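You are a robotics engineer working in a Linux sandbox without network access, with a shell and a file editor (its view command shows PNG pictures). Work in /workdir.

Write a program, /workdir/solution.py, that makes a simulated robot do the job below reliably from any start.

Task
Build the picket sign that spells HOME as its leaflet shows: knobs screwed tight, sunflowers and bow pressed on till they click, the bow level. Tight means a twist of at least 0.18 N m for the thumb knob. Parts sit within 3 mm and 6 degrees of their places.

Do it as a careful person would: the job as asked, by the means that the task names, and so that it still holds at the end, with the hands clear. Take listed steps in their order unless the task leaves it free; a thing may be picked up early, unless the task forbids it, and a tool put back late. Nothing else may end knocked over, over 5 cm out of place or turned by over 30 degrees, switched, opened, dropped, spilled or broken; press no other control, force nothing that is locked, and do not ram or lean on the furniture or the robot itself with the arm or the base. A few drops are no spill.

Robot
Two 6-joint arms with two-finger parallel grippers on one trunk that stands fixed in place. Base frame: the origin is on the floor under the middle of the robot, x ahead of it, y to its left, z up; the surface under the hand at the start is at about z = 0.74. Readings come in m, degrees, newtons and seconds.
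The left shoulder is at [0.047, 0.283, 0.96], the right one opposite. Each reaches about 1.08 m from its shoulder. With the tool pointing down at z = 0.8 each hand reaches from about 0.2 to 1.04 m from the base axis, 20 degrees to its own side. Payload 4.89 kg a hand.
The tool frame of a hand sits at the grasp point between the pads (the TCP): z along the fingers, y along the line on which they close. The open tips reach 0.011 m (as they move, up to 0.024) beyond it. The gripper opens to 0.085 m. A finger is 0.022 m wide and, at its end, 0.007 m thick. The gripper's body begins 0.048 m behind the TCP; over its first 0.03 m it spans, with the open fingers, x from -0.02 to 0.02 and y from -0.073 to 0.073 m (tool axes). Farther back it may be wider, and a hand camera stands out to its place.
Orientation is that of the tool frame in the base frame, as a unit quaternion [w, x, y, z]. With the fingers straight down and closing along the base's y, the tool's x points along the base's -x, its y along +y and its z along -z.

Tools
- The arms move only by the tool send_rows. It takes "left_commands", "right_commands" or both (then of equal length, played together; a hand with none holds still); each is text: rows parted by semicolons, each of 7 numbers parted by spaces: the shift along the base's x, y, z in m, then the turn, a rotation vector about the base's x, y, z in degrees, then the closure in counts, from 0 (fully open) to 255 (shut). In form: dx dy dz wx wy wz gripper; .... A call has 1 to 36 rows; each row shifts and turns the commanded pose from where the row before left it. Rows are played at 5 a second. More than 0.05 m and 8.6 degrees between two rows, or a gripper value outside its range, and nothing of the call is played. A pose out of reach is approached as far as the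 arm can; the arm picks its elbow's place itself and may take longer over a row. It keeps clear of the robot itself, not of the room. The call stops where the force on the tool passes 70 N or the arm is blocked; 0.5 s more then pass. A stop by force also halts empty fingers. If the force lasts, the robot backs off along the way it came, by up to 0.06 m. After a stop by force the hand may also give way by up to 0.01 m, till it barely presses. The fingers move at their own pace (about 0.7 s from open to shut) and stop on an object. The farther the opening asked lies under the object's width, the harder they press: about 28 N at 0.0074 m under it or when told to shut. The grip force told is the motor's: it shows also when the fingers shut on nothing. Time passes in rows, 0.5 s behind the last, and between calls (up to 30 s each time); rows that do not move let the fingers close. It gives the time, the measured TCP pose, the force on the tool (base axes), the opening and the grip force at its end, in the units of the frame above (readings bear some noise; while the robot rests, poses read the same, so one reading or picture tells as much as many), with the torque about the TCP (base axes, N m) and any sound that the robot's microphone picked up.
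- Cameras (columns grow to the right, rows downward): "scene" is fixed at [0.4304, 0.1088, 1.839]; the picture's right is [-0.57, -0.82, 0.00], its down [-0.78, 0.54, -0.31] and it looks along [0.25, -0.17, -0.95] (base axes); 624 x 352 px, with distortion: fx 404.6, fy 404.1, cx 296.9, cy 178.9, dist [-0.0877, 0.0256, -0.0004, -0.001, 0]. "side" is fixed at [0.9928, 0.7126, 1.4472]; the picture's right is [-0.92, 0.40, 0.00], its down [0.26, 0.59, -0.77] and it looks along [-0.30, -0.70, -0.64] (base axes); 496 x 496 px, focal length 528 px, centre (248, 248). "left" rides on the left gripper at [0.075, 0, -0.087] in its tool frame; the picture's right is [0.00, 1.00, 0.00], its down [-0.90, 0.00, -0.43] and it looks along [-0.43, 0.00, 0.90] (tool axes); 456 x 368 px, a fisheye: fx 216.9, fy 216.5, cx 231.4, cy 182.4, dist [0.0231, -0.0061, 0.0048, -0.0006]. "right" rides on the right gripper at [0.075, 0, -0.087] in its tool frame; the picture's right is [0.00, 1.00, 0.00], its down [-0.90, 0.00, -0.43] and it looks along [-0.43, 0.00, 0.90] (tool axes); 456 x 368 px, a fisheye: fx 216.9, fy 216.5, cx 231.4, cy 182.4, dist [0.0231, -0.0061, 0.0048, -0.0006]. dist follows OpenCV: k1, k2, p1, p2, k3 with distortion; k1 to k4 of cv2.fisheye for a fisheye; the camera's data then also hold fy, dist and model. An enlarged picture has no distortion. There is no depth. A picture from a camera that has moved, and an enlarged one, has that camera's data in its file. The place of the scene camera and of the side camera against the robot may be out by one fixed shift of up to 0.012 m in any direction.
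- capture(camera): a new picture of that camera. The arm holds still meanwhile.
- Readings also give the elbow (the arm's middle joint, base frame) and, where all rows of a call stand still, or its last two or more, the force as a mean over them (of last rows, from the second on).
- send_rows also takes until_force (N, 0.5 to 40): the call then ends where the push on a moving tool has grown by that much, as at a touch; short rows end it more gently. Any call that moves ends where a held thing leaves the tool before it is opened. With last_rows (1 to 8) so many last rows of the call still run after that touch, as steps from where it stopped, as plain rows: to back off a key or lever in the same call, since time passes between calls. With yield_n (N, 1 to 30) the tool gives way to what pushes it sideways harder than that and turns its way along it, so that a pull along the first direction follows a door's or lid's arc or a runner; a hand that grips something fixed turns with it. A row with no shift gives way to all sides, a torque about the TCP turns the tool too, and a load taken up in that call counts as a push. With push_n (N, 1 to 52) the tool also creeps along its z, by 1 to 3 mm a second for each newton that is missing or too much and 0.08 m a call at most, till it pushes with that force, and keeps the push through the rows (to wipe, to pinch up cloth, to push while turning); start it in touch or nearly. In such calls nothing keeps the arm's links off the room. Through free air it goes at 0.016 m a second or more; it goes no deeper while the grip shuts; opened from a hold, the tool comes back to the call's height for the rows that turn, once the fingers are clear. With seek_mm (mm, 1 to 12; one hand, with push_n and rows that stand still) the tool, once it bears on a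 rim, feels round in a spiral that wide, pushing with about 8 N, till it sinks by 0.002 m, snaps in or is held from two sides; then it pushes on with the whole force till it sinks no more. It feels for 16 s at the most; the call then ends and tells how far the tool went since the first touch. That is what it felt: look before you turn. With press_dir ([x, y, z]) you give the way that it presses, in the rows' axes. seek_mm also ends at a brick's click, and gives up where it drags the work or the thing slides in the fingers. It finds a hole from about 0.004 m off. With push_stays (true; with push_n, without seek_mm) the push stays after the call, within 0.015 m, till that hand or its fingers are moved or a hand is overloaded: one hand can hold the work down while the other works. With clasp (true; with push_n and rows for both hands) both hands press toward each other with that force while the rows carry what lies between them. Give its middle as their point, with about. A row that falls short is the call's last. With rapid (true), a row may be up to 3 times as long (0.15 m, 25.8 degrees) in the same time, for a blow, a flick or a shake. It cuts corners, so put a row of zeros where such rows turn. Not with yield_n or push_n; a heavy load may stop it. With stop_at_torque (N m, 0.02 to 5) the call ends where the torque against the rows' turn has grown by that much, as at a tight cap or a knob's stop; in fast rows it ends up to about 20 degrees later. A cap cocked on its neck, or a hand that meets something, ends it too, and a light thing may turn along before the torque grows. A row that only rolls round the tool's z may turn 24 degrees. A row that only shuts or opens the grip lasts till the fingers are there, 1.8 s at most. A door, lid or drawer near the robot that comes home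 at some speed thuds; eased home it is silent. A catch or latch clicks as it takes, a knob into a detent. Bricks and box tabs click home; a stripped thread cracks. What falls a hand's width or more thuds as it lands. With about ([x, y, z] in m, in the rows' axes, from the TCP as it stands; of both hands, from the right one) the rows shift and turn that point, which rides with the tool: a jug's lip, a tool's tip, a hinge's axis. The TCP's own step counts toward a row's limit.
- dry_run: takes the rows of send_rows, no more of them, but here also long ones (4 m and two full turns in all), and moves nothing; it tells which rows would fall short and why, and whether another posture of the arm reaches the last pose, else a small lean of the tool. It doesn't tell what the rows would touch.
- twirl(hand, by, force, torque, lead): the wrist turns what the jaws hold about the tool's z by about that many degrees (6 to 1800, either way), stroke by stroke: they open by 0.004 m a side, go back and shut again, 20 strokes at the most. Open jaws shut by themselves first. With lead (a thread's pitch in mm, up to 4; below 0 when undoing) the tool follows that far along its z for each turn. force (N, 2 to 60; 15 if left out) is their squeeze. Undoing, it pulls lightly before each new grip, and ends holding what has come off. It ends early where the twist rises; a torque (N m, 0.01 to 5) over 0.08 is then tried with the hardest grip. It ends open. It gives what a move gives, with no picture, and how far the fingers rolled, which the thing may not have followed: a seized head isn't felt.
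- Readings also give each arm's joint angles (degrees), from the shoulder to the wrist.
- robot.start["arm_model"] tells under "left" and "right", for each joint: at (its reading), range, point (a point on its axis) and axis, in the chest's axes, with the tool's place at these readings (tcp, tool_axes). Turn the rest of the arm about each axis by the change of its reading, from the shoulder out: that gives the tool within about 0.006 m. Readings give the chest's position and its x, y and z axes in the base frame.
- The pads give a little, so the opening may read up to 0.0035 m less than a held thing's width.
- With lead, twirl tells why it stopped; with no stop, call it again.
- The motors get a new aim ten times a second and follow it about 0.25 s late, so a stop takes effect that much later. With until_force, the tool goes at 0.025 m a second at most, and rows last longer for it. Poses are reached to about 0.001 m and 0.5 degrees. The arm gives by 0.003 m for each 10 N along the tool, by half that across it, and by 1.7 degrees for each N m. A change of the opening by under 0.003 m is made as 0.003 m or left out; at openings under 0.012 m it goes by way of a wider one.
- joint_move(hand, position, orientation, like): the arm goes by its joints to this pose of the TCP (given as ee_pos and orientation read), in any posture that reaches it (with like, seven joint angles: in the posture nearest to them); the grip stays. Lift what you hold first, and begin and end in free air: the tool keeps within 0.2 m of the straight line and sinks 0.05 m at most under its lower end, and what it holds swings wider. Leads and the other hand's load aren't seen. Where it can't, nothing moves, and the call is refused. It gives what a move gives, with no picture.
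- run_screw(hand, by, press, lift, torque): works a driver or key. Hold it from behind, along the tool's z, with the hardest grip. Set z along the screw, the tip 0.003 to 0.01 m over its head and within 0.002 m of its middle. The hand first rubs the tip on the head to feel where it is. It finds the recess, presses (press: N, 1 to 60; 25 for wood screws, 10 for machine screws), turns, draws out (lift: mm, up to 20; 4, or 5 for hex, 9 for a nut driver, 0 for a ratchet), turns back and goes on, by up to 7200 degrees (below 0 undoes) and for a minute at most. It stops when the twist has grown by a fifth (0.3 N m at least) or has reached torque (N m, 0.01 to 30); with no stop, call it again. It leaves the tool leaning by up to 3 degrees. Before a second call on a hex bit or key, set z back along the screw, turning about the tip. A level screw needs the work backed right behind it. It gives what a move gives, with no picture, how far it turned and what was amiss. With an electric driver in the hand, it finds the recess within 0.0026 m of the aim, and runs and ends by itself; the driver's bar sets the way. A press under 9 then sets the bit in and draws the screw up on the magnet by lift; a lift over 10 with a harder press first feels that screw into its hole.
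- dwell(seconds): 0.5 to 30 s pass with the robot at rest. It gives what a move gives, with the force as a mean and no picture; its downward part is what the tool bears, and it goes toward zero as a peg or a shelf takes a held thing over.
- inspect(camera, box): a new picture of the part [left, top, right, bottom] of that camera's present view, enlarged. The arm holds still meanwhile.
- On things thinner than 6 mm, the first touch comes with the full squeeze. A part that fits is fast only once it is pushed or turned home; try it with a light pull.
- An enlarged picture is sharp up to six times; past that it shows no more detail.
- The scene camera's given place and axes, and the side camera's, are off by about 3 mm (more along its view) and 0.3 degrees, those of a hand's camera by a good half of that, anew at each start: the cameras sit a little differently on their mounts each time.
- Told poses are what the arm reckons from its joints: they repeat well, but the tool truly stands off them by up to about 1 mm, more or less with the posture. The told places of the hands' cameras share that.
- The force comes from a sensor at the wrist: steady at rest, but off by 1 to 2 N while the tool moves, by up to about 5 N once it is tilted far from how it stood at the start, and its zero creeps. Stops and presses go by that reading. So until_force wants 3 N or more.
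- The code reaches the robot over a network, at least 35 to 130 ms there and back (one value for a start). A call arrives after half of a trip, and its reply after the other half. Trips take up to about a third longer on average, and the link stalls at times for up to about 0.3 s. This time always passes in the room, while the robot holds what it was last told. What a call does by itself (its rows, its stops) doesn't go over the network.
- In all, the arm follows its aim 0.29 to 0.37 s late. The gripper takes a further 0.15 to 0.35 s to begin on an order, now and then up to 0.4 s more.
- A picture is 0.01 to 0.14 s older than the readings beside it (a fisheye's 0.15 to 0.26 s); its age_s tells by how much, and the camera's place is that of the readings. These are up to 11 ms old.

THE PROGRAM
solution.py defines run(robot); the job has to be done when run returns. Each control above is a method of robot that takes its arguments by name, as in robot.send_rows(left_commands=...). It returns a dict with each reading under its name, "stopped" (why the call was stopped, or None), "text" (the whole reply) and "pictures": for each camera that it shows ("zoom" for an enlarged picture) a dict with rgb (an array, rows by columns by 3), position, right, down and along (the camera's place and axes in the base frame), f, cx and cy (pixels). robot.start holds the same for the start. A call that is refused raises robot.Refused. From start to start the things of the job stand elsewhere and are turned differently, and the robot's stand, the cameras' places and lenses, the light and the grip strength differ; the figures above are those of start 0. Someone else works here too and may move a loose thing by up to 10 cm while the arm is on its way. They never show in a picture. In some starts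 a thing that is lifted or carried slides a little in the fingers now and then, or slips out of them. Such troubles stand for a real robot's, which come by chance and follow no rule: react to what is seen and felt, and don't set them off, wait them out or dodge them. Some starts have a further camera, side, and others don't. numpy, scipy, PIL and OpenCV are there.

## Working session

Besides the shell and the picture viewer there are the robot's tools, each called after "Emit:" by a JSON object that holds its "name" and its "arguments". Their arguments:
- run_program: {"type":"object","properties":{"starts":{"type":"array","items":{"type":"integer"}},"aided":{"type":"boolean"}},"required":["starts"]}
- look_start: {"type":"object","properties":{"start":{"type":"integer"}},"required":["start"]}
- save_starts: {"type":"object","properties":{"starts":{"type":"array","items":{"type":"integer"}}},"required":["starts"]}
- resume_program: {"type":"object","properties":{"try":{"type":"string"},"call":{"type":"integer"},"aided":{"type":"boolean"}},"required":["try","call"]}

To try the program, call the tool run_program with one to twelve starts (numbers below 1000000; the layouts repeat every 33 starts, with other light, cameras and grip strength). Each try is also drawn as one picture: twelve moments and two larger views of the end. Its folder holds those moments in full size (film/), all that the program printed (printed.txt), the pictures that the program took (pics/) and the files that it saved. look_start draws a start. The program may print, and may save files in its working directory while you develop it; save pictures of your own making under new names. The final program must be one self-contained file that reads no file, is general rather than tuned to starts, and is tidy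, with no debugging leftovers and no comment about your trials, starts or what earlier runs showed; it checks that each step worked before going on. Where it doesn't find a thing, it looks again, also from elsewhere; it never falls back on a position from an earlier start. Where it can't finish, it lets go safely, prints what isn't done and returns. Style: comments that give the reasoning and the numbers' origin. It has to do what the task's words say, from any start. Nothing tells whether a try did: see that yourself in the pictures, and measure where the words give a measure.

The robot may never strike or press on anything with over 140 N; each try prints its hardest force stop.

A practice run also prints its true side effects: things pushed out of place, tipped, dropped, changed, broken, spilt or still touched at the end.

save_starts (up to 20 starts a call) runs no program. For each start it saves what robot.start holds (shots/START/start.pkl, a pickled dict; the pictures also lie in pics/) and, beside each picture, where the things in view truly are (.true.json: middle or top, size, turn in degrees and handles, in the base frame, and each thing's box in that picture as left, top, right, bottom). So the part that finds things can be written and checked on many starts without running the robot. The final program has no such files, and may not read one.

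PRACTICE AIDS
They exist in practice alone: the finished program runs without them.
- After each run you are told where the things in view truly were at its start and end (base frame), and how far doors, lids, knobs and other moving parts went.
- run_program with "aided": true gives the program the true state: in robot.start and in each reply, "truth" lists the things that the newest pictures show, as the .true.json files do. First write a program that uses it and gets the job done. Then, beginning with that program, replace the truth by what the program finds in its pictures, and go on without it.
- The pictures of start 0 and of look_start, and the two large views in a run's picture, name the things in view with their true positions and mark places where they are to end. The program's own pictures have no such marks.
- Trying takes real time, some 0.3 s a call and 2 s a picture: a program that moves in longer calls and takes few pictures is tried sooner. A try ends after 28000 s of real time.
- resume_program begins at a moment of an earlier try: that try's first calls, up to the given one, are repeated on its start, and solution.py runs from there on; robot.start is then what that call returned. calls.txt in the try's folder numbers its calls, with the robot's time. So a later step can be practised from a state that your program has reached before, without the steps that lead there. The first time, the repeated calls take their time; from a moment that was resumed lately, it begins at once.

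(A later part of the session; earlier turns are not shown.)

```bash
cd /workdir && cat src/60_scene.py
```

```text
# ---------------------------------------------------------------- what lies where

WIDE = (12, 9, 6, 4, 3, 2, 2, 1.4, 1, 1)  # search widths (mm) from a rough guess
CLOSE = (3, 2, 1.4, 1, 1)  # and from a good one
FINE = (1.4, 1, 0.7, 0.5, 0.5)  # and in a close-up
FLAT = (15, 15, 6, 0.2, 0.2, 20)  # spreads of a part that lies flat
FREE = (15, 15, 15, 25, 25, 20)  # of one that leans on something
UPRIGHT = (8, 8, 1, 0.2, 0.2, 20)  # of a small one whose height is known
LEANING = (5, 5, 5, 15, 15, 15)  # of a small one whose lean is roughly known
STILL = (0.1,) * 6  # and of one whose pose is only to be tested

# Turns from which the search for a small part's pose starts; knobs and sunflowers rest at about 50.
ROUND_TUMBLES = [rot(rot_z(turn)[0] * lean) for lean, step in ((20, 90), (50, 45), (90, 45), (165, 90))
                 for turn in range(0, 360, step)]
BOW_TUMBLES = [rot([pitch, 0, 0]) @ rot([0, roll, 0])
               for pitch in (-15, 0, 15) for roll in range(-135, 181, 45)]


class Unfinished(Exception):
    """The job can't go on; the text says why."""


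def coverage(view, part, others=()):
    """The share of the part's place in a picture that has the part's colours."""
    spread = np.random.default_rng(0)
    corners = part.model.solids[0].corners
    pairs = corners[spread.integers(len(corners), size=(400, 2))]
    share = spread.random((400, 1))
    points = pairs[:, 0] * share + pairs[:, 1] * (1 - share)
    points = carry(part.pose, 0.9 * points + 0.1 * corners.mean(0))
    pixels = view.project(points)
    seen = view.inside(pixels) & ~view.blocked(points, view.gripper + list(others))
    if np.count_nonzero(seen) < 20:
        return 0.0
    columns, rows = np.round(pixels[seen]).astype(int).T
    classes = colour_classes(view.paint[rows, columns])
    return float(np.any([classes[name] for name in FOOTPRINTS[part.kind][0]], 0).mean())


def bore_evidence(views, pose):
    """From -1 to 1: whether a hole shows under a small part, in the pictures that face its foot.

    A hole has under a fifth of its rim's brightness; the bow's tartan keeps over half in green.
    """
    foot, votes = pose @ frame(axes=rot([180, 0, 0])), []
    for view in views:
        if angle(foot[:3, 2], view.eye - foot[:3, 3]) < 70:
            fit = fit_pose(BORE, foot, [view], (1.4, 1, 0.7), (1, 1) + STILL[2:])
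            rings = carry(fit.pose, [ring(1.6, 0), ring(4.4, 0)])
            hole, rim = np.median(view.colours(view.project(rings))[..., 1], axis=1)
            note('        bore %.2f %.2f' % (fit.share, hole / rim), level=2)  #DEV
            votes += [1 if fit.share > 0.6 and hole < 0.45 * rim else -1] if fit.count else []
    return np.mean(votes) if votes else 0.0


def face_colours(views, pose, height, half=24):
    """A plaque's face as the pictures show it, at a millimetre a cell."""
    steps = np.arange(-half, half + 1)
    points = carry(pose, np.stack(np.broadcast_arrays(steps[:, None], steps[None], height), -1) * MM)
    return np.mean([cv2.remap(view.paint, view.project(points).astype(np.float32), None,
                              cv2.INTER_LINEAR) for view in views], 0)


def read_plaque(views, pose):
    """Which plaque this is and which way is up: the name and the pose turned to match."""
    turns = [pose @ frame(axes=rot_z(turn)) for turn in (0, 90, 180, 270)]
    leafy = colour_classes(face_colours(views, pose, 22))
    if np.mean(leafy['leaf'] | leafy['green']) > 0.25:
        # The post is bare wood, the only thing on the wreath that is redder than the board's shade.
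        spot = frame((POST_X * MM, 0, 0))
        redness = [face_colours(views, turned @ spot, POST_SHOULDER, 4)[..., 0].mean()
                   for turned in turns]
        note('      wreath', np.array(redness))  #DEV
        return 'wreath', turns[int(np.argmax(redness))]
    scores = {}
    for letter, corners in LETTERS.items():
        stencil = np.zeros((43, 43), np.float32)
        cv2.fillPoly(stencil, [np.round((np.array(corners)[:, ::-1] + 21) * 2).astype(np.int32)], 1,
                     shift=1)
        for index, turned in enumerate(turns):
            face = face_colours(views, turned, 16)[..., 2]
            scores[letter, index] = cv2.matchTemplate(face, stencil, cv2.TM_CCOEFF_NORMED).max()
    letter, index = max(scores, key=scores.get)
    note('      letters', {l: round(float(max(v for k, v in scores.items() if k[0] == l)), 2) for l in LETTERS})  #DEV
    return (letter, turns[index]) if scores[letter, index] > 0.5 else ('plaque', pose)


class Scene:
    """The robot's picture of the table, and the looking and travelling that keep it true."""

    def __init__(self, robot):
        self.robot = robot
        self.arms = [Arm(robot, 'left'), Arm(robot, 'right')]
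        self.room, self.back = None, None
        self.loose, self.mounted = [], []
        self.beds = []  # the kind and the pose of each part as it was first seen

    def others(self, part=None):
        """The bodies of everything but this part."""
        parts = [self.back] + self.loose + self.mounted
        return [body for other in parts if other is not part for body in other.bodies]

    # ---- getting about

    @staticmethod
    def berth(arm):
        """Where an arm waits: drawn back, and as far to its side as the room allows."""
        return arm.nearest(frame([0.42, 0.52 * arm.sense, 1.02], DOWN))

    def park(self, arm):
        if np.linalg.norm((arm.pose - self.berth(arm))[:3, 3]) > 0.02:
            self.go(arm, self.berth(arm))

    @staticmethod
    def extent(arm, pose):
        """Points on the hand and on what it holds, with the tool at a pose."""
        held = [carry(pose @ arm.load.hold, arm.load.part.model.corners)] if arm.load else []
        return np.vstack([hand_at(pose, arm.opening)] + held)

    def off_leaflet(self, arm, pose):
        return clearance(self.extent(arm, pose), self.room.leaflet if self.room else [])

    def standoff(self, arm, pose, margin=0.02):
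        """A pose to look from: this one, drawn back till it is in reach and off the leaflet."""
        pose = arm.nearest(pose)
        for _ in range(40):
            if self.off_leaflet(arm, pose) > margin:
                break
            pose = arm.nearest(shifted(pose, -0.01 * self.room.leaflet[0][1][:3, 0]))
        return pose

    def go(self, arm, goal):
        """Up, across and down; round the leaflet's front if it is near.

        A part is carried low and slowly, 25 mm over the tallest thing, so that a fall does little.
        """
        held = arm.load and arm.load.part
        tallest = max([FACE_Z + PEG_TOP * MM] + [part.corners[:, 2].max()
                                                 for part in self.loose + self.mounted if part is not held])
        hanging = max(pose[2, 3] - self.extent(arm, pose)[:, 2].min()
                      for pose in arm.path(arm.pose, goal, 1)[::3] + [goal])
        height = tallest + hanging + (0.025 if held else 0.04)
        start, end = (arm.nearest(shifted(pose, UP * max(0, height - pose[2, 3])))
                      for pose in (arm.pose, goal))
        route = [start, end]
        if min(self.off_leaflet(arm, pose) for pose in arm.path(start, end, 0.02)) < 0.012:
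            foot = self.room.leaflet[0][1]
            # 0.13 m in front of the foot, the hand and its camera can spin freely.
            route[1:1] = [arm.nearest(shifted(pose, -foot[:3, 0] * max(
                0, carry(inverse(foot), pose[:3, 3])[0] + 0.13))) for pose in (start, end)]
        stopped = arm.move(*route, goal, step=0.03 if arm.load else 0.045)
        if LEFT_THE_TOOL in stopped:  # late news of a part that is already known to be gone
            self.go(arm, goal)
        elif stopped:
            raise Unfinished(f'the {arm.side} arm met something on its way')

    def travel(self, arm, goal):
        """Bring one arm to a pose, with the other one out of its way."""
        self.park(self.arms[arm is self.arms[0]])
        self.go(arm, goal)

    def arm_for(self, part):
        return self.arms[int(part.middle[1] < self.back.pose[1, 3])]

    # ---- finding the parts

    def sweep(self, x, spin):
        """Whole pictures from along the table, each arm taking its half."""
        views = []
        for arm in self.arms:
            own = []
            for out in np.array([0.08, 0.27, 0.46]) * arm.sense - 0.04:
                self.travel(arm, arm.nearest(frame([x, out, 1.03], rot_z(spin * arm.sense) @ DOWN)))
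                own.append(arm.picture())
                if self.room is None:
                    arm.bound = max(arm.bound, Room(own).bound(arm.sense))
            views += own
        return views

    def survey(self):
        """Find the fixed things and all parts that aren't mounted yet."""
        views = []
        for attempt in range(3):
            # First from over the middle; then from the near edge, where the floor is no backdrop.
            near = self.room.table[:, 0].min() if self.room else 0.45
            views += self.sweep(*[(0.72, 90), (near + 0.05, 0), (near + 0.2, 0)][attempt])
            if self.room is None:
                room = Room(views)
                if room.board is None or (not room.leaflet and attempt < 2):
                    continue
                self.room = room
                for arm in self.arms:
                    arm.bound = room.bound(arm.sense)
            missing = self.take_stock(views)
            if not missing:
                return
        if self.back is None:
            raise Unfinished("the sign's back wasn't found")
        # What isn't on the table may have fallen onto the sign.
        for arm, kind in itertools.product(self.arms, missing):
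            part = Part(kind, shifted(self.back.pose, [0, 0.07 * arm.sense, 0]))
            if (sum(other.kind == kind for other in self.loose + self.mounted) < KIT[kind]
                    and self.refind(part, self.overlook(arm, part))):
                self.loose.append(part)

    def take_stock(self, views):
        """List the loose parts; returns the kinds of which some are missing."""
        plan = Plan(views, self.room.table.min(0), self.room.table.max(0), 0.002, room=self.room)
        known = self.mounted + [self.back] if self.back else []
        for part in known:
            plan.open &= ~plan.area(part.surround(0.004))
        self.loose, missing = [], []
        for kind, count in KIT.items():
            count -= sum(part.kind == kind for part in known)
            matches = plan.search(kind, count) if count else []
            if len(matches) < count:
                missing.append(kind)
            note('  stock', kind, [(round(float(s), 2), (p[:2] * 1000).round().tolist(), float(h)) for s, p, h in matches])  #DEV
            for _, place, turn in matches:
                part = Part(kind, frame(place - UP * TOPS[kind] * MM, rot_z(turn)))
                if kind == 'back':
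                    self.back = part
                else:
                    self.loose.append(part)
        return missing

    # ---- keeping track of the sign

    def calibrate(self, arm):
        """Fit the camera's mount and the back's pose to views from all round the back."""
        for _ in range(3):
            views = []
            bearing = arm.posture(frame(self.back.middle, DOWN)).bearing
            for spin, pitch in ((0, 0), (75, 0), (150, 0), (0, 20), (-75, 0), (-150, 0)):
                axes = rot_z(spin + bearing) @ rot([0, pitch, 0]) @ DOWN
                self.travel(arm, self.standoff(arm, frame(self.back.middle - 0.13 * axes[:, 2], axes)))
                views.append(arm.picture(self.back.surround(0.01)))
            pose = fit_pose(BACK, self.back.pose, views, WIDE[:5], FLAT).pose
            mount, pose = fit_mount(BACK, pose, views, FACE_Z)
            shares = [fit_pose(BACK, pose, [view], (1,), STILL).share for view in views]
            note('calibrated', arm.side, mount[:3, 3] * 1000, rotvec(mount[:3, :3]), show(pose), np.array(shares))  #DEV
            if min(shares) > 0.4 * max(shares) > 0.12:  # it lay still for all of them
                break
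            self.find_sign(arm)
        else:
            raise Unfinished("the sign's back couldn't be measured")
        # The brass hanger marks the sign's top: it is yellower than the board on the other side.
        ends = alike(pose, BARE_PLAQUE)
        blues = [np.mean([view.paint[tuple(np.round(pixel[::-1]).astype(int))][1] for view in views
                          for pixel in view.project(carry(end, HANGER)) if view.inside(pixel)])
                 for end in ends]
        note('    hanger', np.array(blues))  #DEV
        arm.mount, self.back.pose = mount, ends[int(np.argmin(blues))]

    def move_sign(self, pose):
        self.back.pose = frame(np.r_[pose[:2, 3], FACE_Z], rot_z(heading(pose)))
        for part in self.mounted:
            part.pose = self.back.pose @ part.seat

    def fit_sign(self, views, guess):
        self.move_sign(guess)
        riders = [(part.model, part.pose, self.others(part))
                  for part in self.mounted if part.model in (PICKET, RAIL)]
        return fit_pose(BACK, guess, views, (3, 2, 2, 1.4, 1.4), (3, 3, 0.1, 0.02, 0.02, 1.5),
                        self.others(self.back), riders=riders)

    def follow_sign(self, views, shifts=(-5, 0, 5)):
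        """Keep track of the sign, which slides a little as it is worked on; False if it is gone.

        A wide search would take a shadow's edge for the back's, so several narrow ones are made.
        """
        before = self.back.pose
        fit = self.fit_sign(views, before)
        note('    sign', [v.number for v in views], (fit.pose - before)[:3, 3] * 1000, 'turn %.2f' % (heading(fit.pose) - heading(before)), 'share %.2f' % fit.share, fit.count)  #DEV
        if fit.share < 0.38 or len(shifts) > 3:
            guesses = [before @ frame((x * MM, y * MM, 0), rot_z(turn))
                       for x, y, turn in itertools.product(shifts, (-5, 0, 5), (-2.5, 0, 2.5))]
            fit = max((self.fit_sign(views, guess) for guess in guesses), key=lambda fit: fit.share)
            note('    sign search', (fit.pose - before)[:3, 3] * 1000, 'turn %.2f' % (heading(fit.pose) - heading(before)), 'share %.2f' % fit.share, fit.count)  #DEV
        self.move_sign(fit.pose if fit.share > 0.3 else before)
        return fit.share > 0.3

    def find_sign(self, arm):
        """Search for the sign from three sides, as someone may have moved it by up to 0.1 m."""
        views, middle = [], self.back.middle
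        for offset in ([0, 0.12, 0.22], [0.1, 0, 0.22], [0, -0.12, 0.22]):
            self.travel(arm, self.standoff(arm, frame(middle + offset, DOWN)))
            views.append(arm.picture())
        plan = Plan(views, middle[:2] - 0.28, middle[:2] + 0.28, 0.002, room=self.room)
        for part in self.loose:
            if not (arm.load and arm.load.part is part):
                plan.open &= ~plan.area(part.corners, 0.003)
        for _, place, turn in plan.search('sign', 1):
            before = heading(self.back.pose)
            self.move_sign(frame(place, rot_z(before + wrap(turn - before, 180))))
            note('    FIND SIGN', show(self.back.pose))  #DEV
            # The pickets' tips draw the colour match toward the sign's top.
            if self.follow_sign(views, (-15, -10, -5, 0, 5)):
                return
        raise Unfinished("the sign isn't to be seen")

    # ---- measuring a loose part

    def overlook(self, arm, part, spin=0):
        """A whole picture from over a part, with the fingers spread out of the way."""
        arm.aim_jaws(FULL_OPENING)
        self.travel(arm, self.standoff(arm, frame(part.middle + 0.16 * UP, rot_z(spin) @ DOWN)))
        return arm.picture()

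    def refind(self, part, view):
        """Search a wide picture for a part, which someone may have moved by up to 0.1 m."""
        half = 0.115 + part.model.radius
        plan = Plan([view], part.middle[:2] - half, part.middle[:2] + half, 0.0015, room=self.room)
        plan.explain([other for other in [self.back] + self.mounted + self.loose if other is not part],
                     view.eye)
        matches = plan.search(part.kind, 1)
        note('    refind', [(round(float(s), 2), ((p - part.middle)[:2] * 1000).round().tolist(), float(h)) for s, p, h in matches])  #DEV
        for _, place, turn in matches:
            part.name = part.kind
            part.pose = frame(place - UP * TOPS[part.kind] * MM, rot_z(turn))
        return bool(matches)

    def locate(self, part, arm, spin=0):
        """Measure a loose part's pose from three sides; gives the pictures, or None if it's gone."""
        wide = self.overlook(arm, part, spin)
        if not self.refind(part, wide):
            return None
        views, height = [wide], max(0.1, part.model.radius)
        for offset in ([-0.04, 0.06 * arm.sense, height], [0.04, -0.06 * arm.sense, height]):
            pose = frame(part.middle + rot_z(spin) @ offset, rot_z(spin) @ DOWN)
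            self.travel(arm, self.standoff(arm, pose))
            views.append(arm.picture(part.surround(0.025 if self.on_sign(part) else 0.012)))
        fit = (self.tumbled_pose(part, views) if part.kind in TUMBLING
               else self.best_pose(part, views, self.first_guesses(part, wide)))
        if part.kind == 'plaque':
            part.name, part.pose = read_plaque(views[1:], fit.pose)
            fit = self.best_pose(part, views, [part.pose])
        part.pose = fit.pose
        there = all(self.shows(view, part) for view in views[1:])
        note('  located', part.name, show(part.pose), 'share %.2f' % fit.share, 'views', views[0].number, '' if there else 'NOT THERE')  #DEV
        return views if there else None

    def on_sign(self, part):
        return within(carry(self.back.pose, PANEL.corners)[:, :2], part.corners).any()

    def first_guesses(self, part, view):
        """Poses that fit the colour match, which knows neither the height nor a plaque's way up."""
        ray = (view.eye - part.middle) / (view.eye - part.middle)[2]
        heights = (0, 0.014, 0.028, 0.042) if self.on_sign(part) else (0,)
        turns = (0, 90) if part.kind == 'plaque' else (0,)
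        return [shifted(part.pose, ray * height) @ frame(axes=rot_z(turn))
                for height in heights for turn in turns]

    def shows(self, view, part):
        """Whether the part's colours and edges are where it is believed to be."""
        others = self.others(part)
        covered = coverage(view, part, others)
        share = fit_pose(part.model, part.pose, [view], (1.4,), STILL, others).share
        note('      shows', view.number, 'covered %.2f share %.2f' % (covered, share))  #DEV
        return covered > 0.15 and share > 0.22

    def best_pose(self, part, views, guesses):
        """The part's pose: flat, unless a leaning one fits clearly better."""
        model, others = part.model, self.others(part)
        level = [frame(guess[:3, 3], rot(swing(guess[:3, 2], UP)) @ guess[:3, :3]) for guess in guesses]
        flat = max((fit_pose(model, guess, views, WIDE, FLAT, others) for guess in level),
                   key=lambda fit: fit.share)
        middle = frame(model.middle)
        guesses = guesses + [flat.pose @ middle @ frame(axes=rot(10 * way)) @ inverse(middle)
                             for way in np.vstack([np.eye(3)[:2], -np.eye(3)[:2]])
                             if part.kind != 'rail' or way[0]]
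        spread = FREE if part.kind != 'rail' else FREE[:4] + (0.5, 20)  # a rail's roll hardly shows
        free = max((fit_pose(model, guess, views, WIDE, spread, others) for guess in guesses),
                   key=lambda fit: fit.share)
        note('      flat %.2f' % flat.share, show(flat.pose), 'free %.2f' % free.share, show(free.pose))  #DEV
        return flat if free.share < flat.share + 0.05 or tilt(free.pose) < 1.5 else free

    def resting_poses(self, part, view, turns):
        """Poses that fit a small part's colour match, turned so and lying on what may be under it."""
        model, ray = part.model, (view.eye - part.middle) / (view.eye - part.middle)[2]
        grounds = self.room.heights_near(part.middle)
        if self.on_sign(part):
            grounds += [FACE_Z + layers * PLANK * MM for layers in range(5)]
        for ground, turn in itertools.product(grounds, turns):
            axes = part.pose[:3, :3] @ turn
            rise = ground - ((model.corners - model.middle) @ axes[2]).min() - part.middle[2]
            yield frame(part.middle + ray * rise, axes) @ frame(-model.middle)

    def tumbled_pose(self, part, views):
        """The pose of a small part, which may lie any way up.

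        Its shadow is as large as itself, so the searches are narrow ones, from many starts.
        """
        model, others = part.model, self.others(part)

        def merit(fit):
            """A pose inside something else hides its outline, so few points make a poor fit."""
            corners = carry(fit.pose, model.corners)
            sunk = -min(self.room.over_ground(corners), clearance(corners, others) + 2 * MM) / MM
            return fit.share * min(1.0, fit.count / 120) - 0.03 * max(0.0, sunk - 1.5)

        upright = max((fit_pose(model, pose, views, WIDE[2:], UPRIGHT, others)
                       for pose in self.resting_poses(part, views[0], [np.eye(3)])), key=merit)
        turns = ROUND_TUMBLES if model.period == ROUND else BOW_TUMBLES
        fits = [fit_pose(model, pose, views, (6, 4, 3, 2, 2), LEANING, others)
                for pose in self.resting_poses(part, views[0], turns)]
        # Upside down, a knob or the bow has much the same outline: only the hole tells.
        over = frame(model.middle, rot([0, 180, 0])) @ frame(-model.middle)
        poses = [fit.pose for fit in sorted(fits, key=merit)[-4:]]
        fits = [upright] + [fit_pose(model, pose, views, CLOSE, LEANING, others)
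                            for pose in poses + [poses[-1] @ over, upright.pose @ over]]
        merits = [merit(fit) + 0.2 * bore_evidence(views[1:], fit.pose) + 0.05 * (fit is upright)
                  for fit in fits]
        note('      poses', ['%.2f@%.0f' % (m, tilt(f.pose)) for m, f in zip(merits, fits)])  #DEV
        return fits[int(np.argmax(merits))]
```

```bash
cd /workdir && cat src/50_arm.py src/05_dev.py src/20_models.py build.py; cat dev/ev.sh dev/lg.sh dev/redo.py dev/off.py
```

```text
# ---------------------------------------------------------------- one arm with its camera

DOWN = np.diag([-1.0, 1.0, -1.0])  # fingers down, closing along y, camera on the robot's side
FULL_OPENING = 0.085
LEFT_THE_TOOL = 'left the tool'  # the robot's words for a thing that has slipped out
LINK_ROOM = 0.07  # the wrist's housing stands about 0.06 m out from the forearm's line
STRAIGHT = 0.9945  # the arm's stretch with the elbow still bent by 12 degrees

# stretch: 1 for a straight arm; bearing: the first joint's turn; twist: the last one's; out and
# low: how far to its side and how far down the forearm's end reaches.
Posture = collections.namedtuple('Posture', 'stretch bearing twist out low')


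class Dropped(Exception):
    """The carried part has left the jaws."""


def lean_and_spin(axes):
    """A tool orientation as a lean (rotation vector) after a spin about the vertical."""
    lean = swing(-UP, axes[:, 2])
    return lean, heading(rot(lean).T @ axes @ DOWN)


class Arm:
    def __init__(self, robot, side):
        self.robot, self.side, self.sense = robot, side, 1 if side == 'left' else -1
        self.load, self.heard = None, ''
        start = robot.start
        self.read(start)
        self.closure = 0
        self.tint = None
        self.lens = start['pictures'][side]
        model = start['arm_model'][side]
        chest = frame(start['chest position'], np.array(start['chest axes']).T)
        self.base = carry(chest, model['point'][0])
        axes = np.array([self.lens[name] for name in ('right', 'down', 'along')], float).T
        self.mount = inverse(self.pose) @ frame(self.lens['position'],
                                                Rotation.from_matrix(axes).as_matrix())
        # Till the room has been seen, no link goes farther out than the shoulder already stands.
        self.bound = self.sense * self.base[1] + LINK_ROOM

    def read(self, reply):
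        w, x, y, z = reply[self.side + '_orientation']
        self.pose = frame(reply[self.side + '_ee_pos'], Rotation.from_quat([x, y, z, w]).as_matrix())
        self.force = np.array(reply.get(self.side + '_mean force', reply[self.side + '_ft_force']))
        self.heard += str(reply.get('heard') or '')
        self.torque = np.array(reply[self.side + '_ft_torque'])  #DEV
        self.opening = reply[self.side + '_width']
        self.reply = reply
        note('   ', self.side[0], reply['time_s'], (self.pose[:3, 3] * 1000).round(1), 'f', self.force.round(1), 'tq', self.torque, 'w', self.opening, extras(reply) or '', level=2)  #DEV
        return reply

    def posture(self, pose):
        """The arm's shape with the tool at a pose.

        From the arm's model: 0.242 m from the wrist to the TCP, wrist links of 0.1 and 0.134 m,
        and 0.817 m of upper arm and forearm.
        """
        wrist = pose[:3, 3] - 0.242 * pose[:3, 2] - self.base
        aside = np.arcsin(min(1.0, 0.134 / np.hypot(*wrist[:2])))
        bearing = np.arctan2(wrist[1], wrist[0]) + self.sense * aside
        across = np.array([-np.sin(bearing), np.cos(bearing), 0.0])
        link = unit(np.cross(pose[:3, 2], across))
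        span = wrist - 0.1 * link
        span -= across * (span @ across)
        return Posture(stretch=np.linalg.norm(span) / 0.817, bearing=np.degrees(bearing),
                       twist=np.degrees(np.arctan2(-link @ pose[:3, 1], -link @ pose[:3, 0])),
                       out=self.sense * (self.base + span)[1] + LINK_ROOM,
                       low=(self.base + span)[2] - LINK_ROOM)

    def reaches(self, pose):
        """Within reach, with the wrist off its stops and the forearm off the wall and the kit."""
        arm = self.posture(pose)
        return (0.25 < arm.stretch < STRAIGHT and abs(arm.twist) < 170 and arm.out <= self.bound
                and arm.low > TABLE_Z + 0.07)

    def nearest(self, pose):
        """The pose, drawn in from the end of the arm's reach and from the wall as far as needed."""
        for _ in range(200):
            arm = self.posture(pose)
            if arm.stretch > STRAIGHT:
                pose = shifted(pose, -0.003 * rot_z(arm.bearing)[:, 0])
            elif arm.out > self.bound:
                pose = shifted(pose, [0, -0.003 * self.sense, 0])
            else:
                break
        return pose

    def path(self, start, goal, step=0.045):
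        """Poses on the straight way, spinning the way round that the wrist's stops allow."""
        ends = []
        for pose in (start, goal):
            lean, spin = lean_and_spin(pose[:3, :3])
            arm = self.posture(pose)
            spin += 360 * round((arm.twist + arm.bearing - spin) / 360)
            ends.append(np.r_[pose[:3, 3], lean, spin])
        change = ends[1] - ends[0]
        turn = np.linalg.norm(change[3:6]) + abs(change[6])
        count = int(np.ceil(max(np.linalg.norm(change[:3]) / step, turn / 8.2, 1e-6)))
        stations = ends[0] + change * np.linspace(0, 1, count + 1)[:, None]
        return [frame(s[:3], rot(s[3:6]) @ rot_z(s[6]) @ DOWN) for s in stations]

    def play(self, rows, **options):
        """Send rows of six numbers with the present closure; returns why they stopped, if so."""
        for first in range(0, len(rows), 36):
            text = '; '.join(' '.join(f'{value:.5f}' for value in row) + f' {self.closure}'
                             for row in rows[first:first + 36])
            self.read(self.robot.send_rows(**{self.side + '_commands': text}, **options))
            stopped = self.reply['stopped'] or ''
            # Jaws that have shut by 5 mm more are empty, even before the robot says so.
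            if self.load and (LEFT_THE_TOOL in stopped or self.opening < self.load.width - 0.005):
                raise Dropped
            if stopped:
                return stopped
        return ''

    def move(self, *goals, step=0.045, rest=2, **options):
        """Go through poses; the still rows at the end let the arm and its pictures catch up."""
        rows = []
        for start, goal in zip((self.pose,) + goals, goals):
            poses = self.path(start, goal, step)
            rows += [np.r_[b[:3, 3] - a[:3, 3], rotvec(b[:3, :3] @ a[:3, :3].T)]
                     for a, b in zip(poses, poses[1:])]
        return self.play(rows + [np.zeros(6)] * rest, **options)

    def settle(self, goal):
        """The joints move in steps of about 1 mm at the tool, so try again if it lands far off."""
        for _ in range(4):
            self.move(goal, rest=1)
            if (np.linalg.norm((self.pose - goal)[:2, 3]) < 0.5 * MM
                    and np.linalg.norm(rotvec(self.pose[:3, :3] @ goal[:3, :3].T)) < 0.3):
                break

    def slide(self, shift, step=0.03, rest=0, **options):
        """Shift the commanded pose, so that a press keeps its force and the aim its correction."""
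        count = max(1, int(np.ceil(np.linalg.norm(shift) / step)))
        row = np.r_[np.asarray(shift, float) / count, 0, 0, 0]
        return self.play([row] * count + [np.zeros(6)] * rest, **options)

    def wait(self, rows, **options):
        return self.play([np.zeros(6)] * rows, **options)

    def aim_jaws(self, opening):
        self.closure = int(np.clip(round(255 * (1 - opening / FULL_OPENING)), 0, 255))

    def jaws(self, opening):
        self.aim_jaws(opening)
        self.wait(2)

    def picture(self, points=None):
        """A whole picture, or an enlarged one that takes in the points (six times at most)."""
        if points is None:
            shot = self.robot.capture(camera=self.side)['pictures'][self.side]
        else:
            whole = View(self.lens, self.pose, self.mount, self.opening)
            size = np.array(whole.rgb.shape[1::-1])
            # Beyond 150 px from the middle an undistorted picture would get too coarse.
            pixels = np.clip(whole.project(points), whole.centre - 150, whole.centre + 150)
            middle = (pixels.min(0) + pixels.max(0)) / 2
            half = max(np.ptp(pixels, axis=0).max() / 2, size[0] / 14)
            box = np.r_[np.maximum(middle - half, 0), np.minimum(middle + half, size - 1)]
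            reply = self.robot.inspect(camera=self.side, box=[int(value) for value in box])
            shot = reply['pictures']['zoom']
        view = View(shot, self.pose, self.mount, self.opening)
        self.tint = self.tint or board_tint(view)
        view.paint = paint(view, self.tint)
        if self.load:
            self.load.part.pose = self.load.pose
        view.load = self.load.part.bodies if self.load else []
        keep(self, shot, view)  #DEV
        return view
import pickle, os, time, base64  #DEV
LOGS = {}  #DEV
SHOTS = []  #DEV
def note(*a, level=1):  #DEV
    import numpy as np  #DEV
    np.set_printoptions(precision=2, suppress=True, linewidth=250)  #DEV
    if not LOGS: LOGS.update({1: open('log.txt', 'w'), 2: open('full.txt', 'w')})  #DEV
    for k in range(level, 3): LOGS[k].write(' '.join(str(x) for x in a) + '\n'); LOGS[k].flush()  #DEV
def keep(arm, shot, view):  #DEV
    view.number = len(SHOTS); SHOTS.append(0)  #DEV
    pickle.dump(dict(shot={k: v for k, v in shot.items() if k != 'rgb'}, jpg=cv2.imencode('.png', shot['rgb'])[1].tobytes(), mount=arm.mount, opening=arm.opening, tool=arm.pose, tint=arm.tint, side=arm.side, time=arm.reply['time_s']), open('v%03d.pkl' % view.number, 'wb'))  #DEV
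    note('    view', view.number, level=2)  #DEV
def show(T): return '%s tilt %.1f head %.2f' % ((T[:3, 3] * 1000).round(1), tilt(T), heading(T))  #DEV
def extras(reply): return {k: v for k, v in reply.items() if not k.startswith(('left', 'right', 'chest', 'text', 'pictures', 'arm_model', 'time_s', 'truth')) and v is not None}  #DEV
class Counted:  #DEV
    def __init__(self, robot): self.r, self.start, self.Refused, self.n = robot, robot.start, robot.Refused, 0  #DEV
    def __getattr__(self, name):  #DEV
        def call(**k): self.n += 1; return getattr(self.r, name)(**k)  #DEV
        return call  #DEV
def checkpoint(job, name):  #DEV
    part = lambda p: dict(p.__dict__)  #DEV
    d = dict(n=job.robot.n, beds=job.beds, arms=[{k: (v if k != 'lens' else dict(v, rgb=v['rgb'].shape)) for k, v in a.__dict__.items() if k not in ('robot', 'reply')} for a in job.arms], room=dict(table=job.room.table, board=job.room.board, leaflet=[(s.corners, p) for s, p in job.room.leaflet]), back=part(job.back), loose=[part(p) for p in job.loose], mounted=[part(p) for p in job.mounted])  #DEV
    pickle.dump(d, open('state_%s.pkl' % name, 'wb')); note('checkpoint', name, 'call', d['n'])  #DEV
def restore(robot, blob, cls):  #DEV
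    d = pickle.loads(base64.b64decode(blob)); job = cls.__new__(cls); job.robot = robot; robot.n = d['n']; job.beds = d.get('beds', [])  #DEV
    def make(cls, fields): o = cls.__new__(cls); o.__dict__.update(fields); return o  #DEV
    def part(fields): p = Part(fields['kind'], fields['pose']); p.__dict__.update(fields); return p  #DEV
    job.arms = [make(Arm, dict(a, robot=robot, load=None, heard='', lens=dict(a['lens'], rgb=np.zeros(a['lens']['rgb'], np.uint8)))) for a in d['arms']]  #DEV
    for a in job.arms: a.read(robot.start)  #DEV
    job.room = make(Room, dict(d['room'], leaflet=[(Solid(c), p) for c, p in d['room']['leaflet']]))  #DEV
    job.back, job.loose, job.mounted = part(d['back']), [part(p) for p in d['loose']], [part(p) for p in d['mounted']]  #DEV
    return job  #DEV
STATE = None  #DEV


# ---------------------------------------------------------------- the kit
# Sizes are in mm, measured in close-up pictures of the parts. Each part's frame has its origin in
# the middle of its underside, z out of the sign's face and x toward the sign's top (the ring).

BRIGHT, DARK = np.ones(3) / 3 ** 0.5, -np.ones(3) / 3 ** 0.5


class Layer:
    """Shapes of one colour: solids (their joint silhouette counts) or flat outlines.

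    shade is the colour step from outside to inside, or None where it has to be learnt from the
    picture. reach gives the search widths (mm) at which the layer is of use: small details need a
    narrow search, and rough outlines would spoil one.
    """

    def __init__(self, shapes, shade=None, reach=(0, 99), weight=1.0, hidden_by=()):
        self.shapes, self.shade, self.reach = shapes, shade, np.array(reach) * MM
        self.weight, self.hidden_by = weight, hidden_by


class Model:
    """A part: its body, the layers by which it is seen, and the turn after which it repeats."""

    def __init__(self, solids, layers, period=360):
        self.solids, self.layers, self.period = solids, layers, period
        self.corners = np.vstack([solid.corners for solid in solids])
        self.middle = (self.corners.min(0) + self.corners.max(0)) / 2
        self.radius = np.linalg.norm(self.corners - self.middle, axis=1).max()

    def at(self, pose):
        return [(solid, pose) for solid in self.solids]


ROUND = 0  # the period of a part that looks the same at every turn

# The back's origin lies on its face. The outer columns are threaded studs, the inner ones pegs.
ROWS = (-62.0, 62.0)
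COLUMNS = (99.0, 33.0, -33.0, -99.0)
PEG_TOP = 26.0
PEGS = [turned([(2.95, 0), (2.95, PEG_TOP - 1.4), (1.9, PEG_TOP)], x, y, 16)
        for x in ROWS for y in COLUMNS]
PEG_ENDS = [ring(1.95, PEG_TOP, x, y, 16) for x in ROWS for y in COLUMNS]
PANEL = prism(oblong(-84.7, 84.7, -144.5, 144.5), -14, 0)
BACK = Model([PANEL] + PEGS, [Layer([PANEL], weight=0.5, hidden_by=PEGS), Layer(PEGS, reach=(0, 3)),
                              Layer(PEG_ENDS, reach=(0, 0.7))])
HANGER = ring(11.5, -7, 98)

PLANK = 9.0  # thickness of pickets and rails
BOSS_TOP = 16.0
PICKET_OUTLINE = [(-94.8, -25.9), (91.9, -25.9), (117.9, 0), (91.9, 25.9), (-94.8, 25.9)]
SLAT = prism(PICKET_OUTLINE, 0, PLANK)
BOSS = prism(oblong(-7.8, 7.8, -7.8, 7.8), PLANK, BOSS_TOP - 0.6)
PICKET = Model([SLAT, BOSS], [Layer([SLAT], weight=0.5), Layer([BOSS], reach=(0, 2)),
                              Layer([ring(3.4, PLANK, x) for x in ROWS], DARK, (0, 3), 3)])

RAIL_OUTLINE = oblong(-12.9, 12.9, -134.9, 134.9)
BAR = prism(RAIL_OUTLINE, 0, PLANK)
RAIL = Model([BAR], [Layer([BAR], weight=0.5),
                     Layer([ring(3.4, PLANK, 0, y) for y in COLUMNS], DARK, (0, 3), 3)], 180)

KNOB_SOLIDS = [turned([(9, 3), (13.6, 5.1), (13.6, 15.9), (9.7, 17.9)]), turned([(9, 0), (9, 3)])]
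KNOB = Model(KNOB_SOLIDS, [Layer(KNOB_SOLIDS)], ROUND)

# The petals' jagged rim only gives the sunflower's rough place; its dark heart gives the exact one.
PETALS = turned([(15.5, 13), (16.5, 17.6)])
HEART = turned([(8.45, 17), (5.9, 19.9), (2, 21)])
STALK = turned([(9.2, 0), (9.2, 12)])
SUNFLOWER = Model([turned([(9.2, 11), (18.5, 15), (17, 19)]), HEART, STALK], [
    Layer([PETALS], reach=(2, 99), weight=0.3),
    Layer([HEART], reach=(0, 4), hidden_by=[turned([(17, 12), (17, 15)])]),
    Layer([STALK], reach=(0, 2), hidden_by=[turned([(19, 11), (19, 19)])])], ROUND)

PLATE_OUTLINE = oblong(-27.85, 27.85, -24.85, 24.85)
PLATE = prism(PLATE_OUTLINE, 0, 14)
LETTERS = {
    'H': [(21, 17), (21, 10), (3.5, 10), (3.5, -10), (21, -10), (21, -17), (-21, -17), (-21, -10),
          (-3.5, -10), (-3.5, 10), (-21, 10), (-21, 17)],
    'M': [(21, 17), (21, 10), (2.5, 0), (21, -10), (21, -17), (-21, -17), (-21, -10), (7, -10),
          (-11, 0), (7, 10), (-21, 10), (-21, 17)],
    'E': [(21, 17), (21, -14), (14, -14), (14, 10), (3.5, 10), (3.5, -9.5), (-3.5, -9.5),
          (-3.5, 10), (-14, 10), (-14, -14), (-21, -14), (-21, 17)],
}
POST_X, POST_SHOULDER, POST_TOP = 18.0, 25.7, 32.0
GARLAND = turned([(23, 14), (23, 20), (19, 24)], -1)
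POST = [turned([(5.95, POST_SHOULDER - 0.8), (5.95, POST_SHOULDER)], POST_X),
        turned([(2.85, POST_SHOULDER), (2.85, 30.5), (2.1, POST_TOP)], POST_X, count=16)]
WREATH = Model([PLATE, GARLAND] + POST,
               [Layer([PLATE], hidden_by=[GARLAND] + POST), Layer(POST, reach=(0, 2), weight=2)])
BARE_PLAQUE = Model([PLATE], [Layer([PLATE])], 180)


def letter_plaque(letter):
    face = Layer([outline(LETTERS[letter], 16.2)], BRIGHT, (0, 2))
    return Model([PLATE, prism(oblong(-21, 21, -17, 17), 14, 16)], [Layer([PLATE]), face],
                 180 if letter == 'H' else 360)


LOBE = [(2.8, 5), (7.4, 16.7), (7.3, 19.7), (5.9, 21.8), (3.6, 22.9)]
BOW_SOLIDS = [turned([(5.7, 0), (5.7, 11.7)])] + [
    prism([(flip * x, side * y) for x, y in LOBE for flip in (1, -1)], 0, 10.4) for side in (1, -1)]
BOW = Model(BOW_SOLIDS, [Layer(BOW_SOLIDS)], 180)

# The mouth of the hole under a knob, a sunflower or the bow, in a frame turned upside down.
BORE = Model([STALK], [Layer([ring(3.2, 0)], DARK)])

MODELS = {'back': BACK, 'white picket': PICKET, 'green picket': PICKET, 'rail': RAIL, 'knob': KNOB,
          'sunflower': SUNFLOWER, 'plaque': BARE_PLAQUE, 'wreath': WREATH, 'bow': BOW,
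          **{letter: letter_plaque(letter) for letter in LETTERS}}
import glob,sys,base64,pickle
final='final' in sys.argv
extra=[a for a in sys.argv[1:] if a.endswith('.py')]
t=''.join(open(f).read() for f in sorted(glob.glob('/workdir/src/*.py'))+extra)
for a in sys.argv[1:]:
    if a.endswith('.pkl'):
        b=open(a,'rb').read(); t=t.replace('STATE = None  #DEV','STATE = %r  #DEV'%base64.b64encode(b)); print('resume at call',pickle.loads(b)['n'])
if final: t=''.join(l for l in t.splitlines(True) if not l.rstrip().endswith('#DEV'))
open('/workdir/solution.py','w').write(t); compile(t,'s','exec'); print(len(t.splitlines()),'lines')
for d in /workdir/runs/$1*; do echo "== $(basename $d)"; awk '/^STEP/{s=$0; next} /[A-Z]{4,}/{if(s){print substr(s,1,40); s=""} print}' $d/log.txt | cut -c1-${2:-170} | uniq -c | sed 's/^ *1 //' | head -${3:-40}; done
grep -vE "shows|flat |stock|refit|refind|letters|checkpoint|wreath \[-" /workdir/runs/$1*/log.txt | cut -c1-${2:-200}
exec(open('/workdir/dev/off.py').read())
import re
def redo(run,step,kind,spot,k=0):
    t=open('/workdir/runs/%s/log.txt'%run).read(); t=t[t.index('STEP %d '%step):]
    l=[l for l in t.split('\n') if 'located' in l][k]; n=int(re.search(r'views (\d+)',l).group(1))
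    j=job(run,'%02d'%step); views=[lv(run,n+i) for i in range(3)]
    for a in j.arms: a.bound=min(a.bound,j.room.table[:,1].max()+.1 if a.sense>0 else -j.room.table[:,1].min()-.003)
    if not j.beds:
        j.beds=[(q.kind,q.pose) for q in job(run,'00').loose]; j.room.board=j.room.board-0.003*np.sign(j.room.board-j.room.board.mean(0))
    p=j.next_part(kind,j.place_of(spot))
    j.refind(p,views[0]); p.pose=j.best_pose(p,views,j.first_guesses(p,views[0])).pose
    return j,p,views
def tell(pl,p): print('   ',pl.cost if pl.arm is None else (pl.arm.side,pl.grasp.name,pl.grasp.pitch,'open',pl.opening,'cost %.1f'%pl.cost,'leans %.0f %.0f'%(lean_of(p.pose@pl.grasp.tool),lean_of(pl.goal@pl.grasp.tool)),show(pl.goal)))
if __name__=='__main__':
  for a in (('015_start1',3,'green picket',(0,-99,0)),('015_start13',3,'green picket',(0,-99,0)),('015_start8',7,'knob',(-62,99,18)),('015_start18',9,'knob',(-62,-99,18)),('015_start8',4,'rail',(62,0,9)),('015_start4',18,'bow',(18,33,34.7))):
    j,p,views=redo(*a); print(a,show(p.pose))
    for turn in ((0,) if p.kind!='bow' else (0,90,-90,180)):
        if turn:
            mid=p.middle; p.pose=frame(mid,rot_z(169)@rot([0,turn,0]))@frame(-p.model.middle); p.pose[2,3]+=0.74-p.corners[:,2].min()
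        t=time.time(); tell(j.plan_mounting(p,j.place_of(a[3])),p); t1=time.time(); tell(j.plan_restaging(p,j.place_of(a[3])),p); print('    t %.1f %.1f'%(t1-t,time.time()-t1))
# offline: whole program + helpers; job(run,'09') rebuilds the Job of a checkpoint without a robot
import glob,json,sys,time,pickle,base64
exec(''.join(open(f).read() for f in sorted(glob.glob('/workdir/src/*.py'))))
_t=open('/workdir/dev/vis.py').read().split('\n'); exec('\n'.join(_t[2:]))
def note(*a,level=1):
    if level==1 and VERB: print(*a)
VERB=True
class _R:
    n=0
    def __init__(s): s.start=pickle.load(open('/workdir/shots/0/start.pkl','rb'))
def job(run,name):
    v=VERB; j=restore(_R(),base64.b64encode(open('/workdir/runs/%s/state_%s.pkl'%(run,name),'rb').read()),Job); return j
_lv=lv
def lv(run,n):
    v=_lv(run,n); v.load=[]; return v
```

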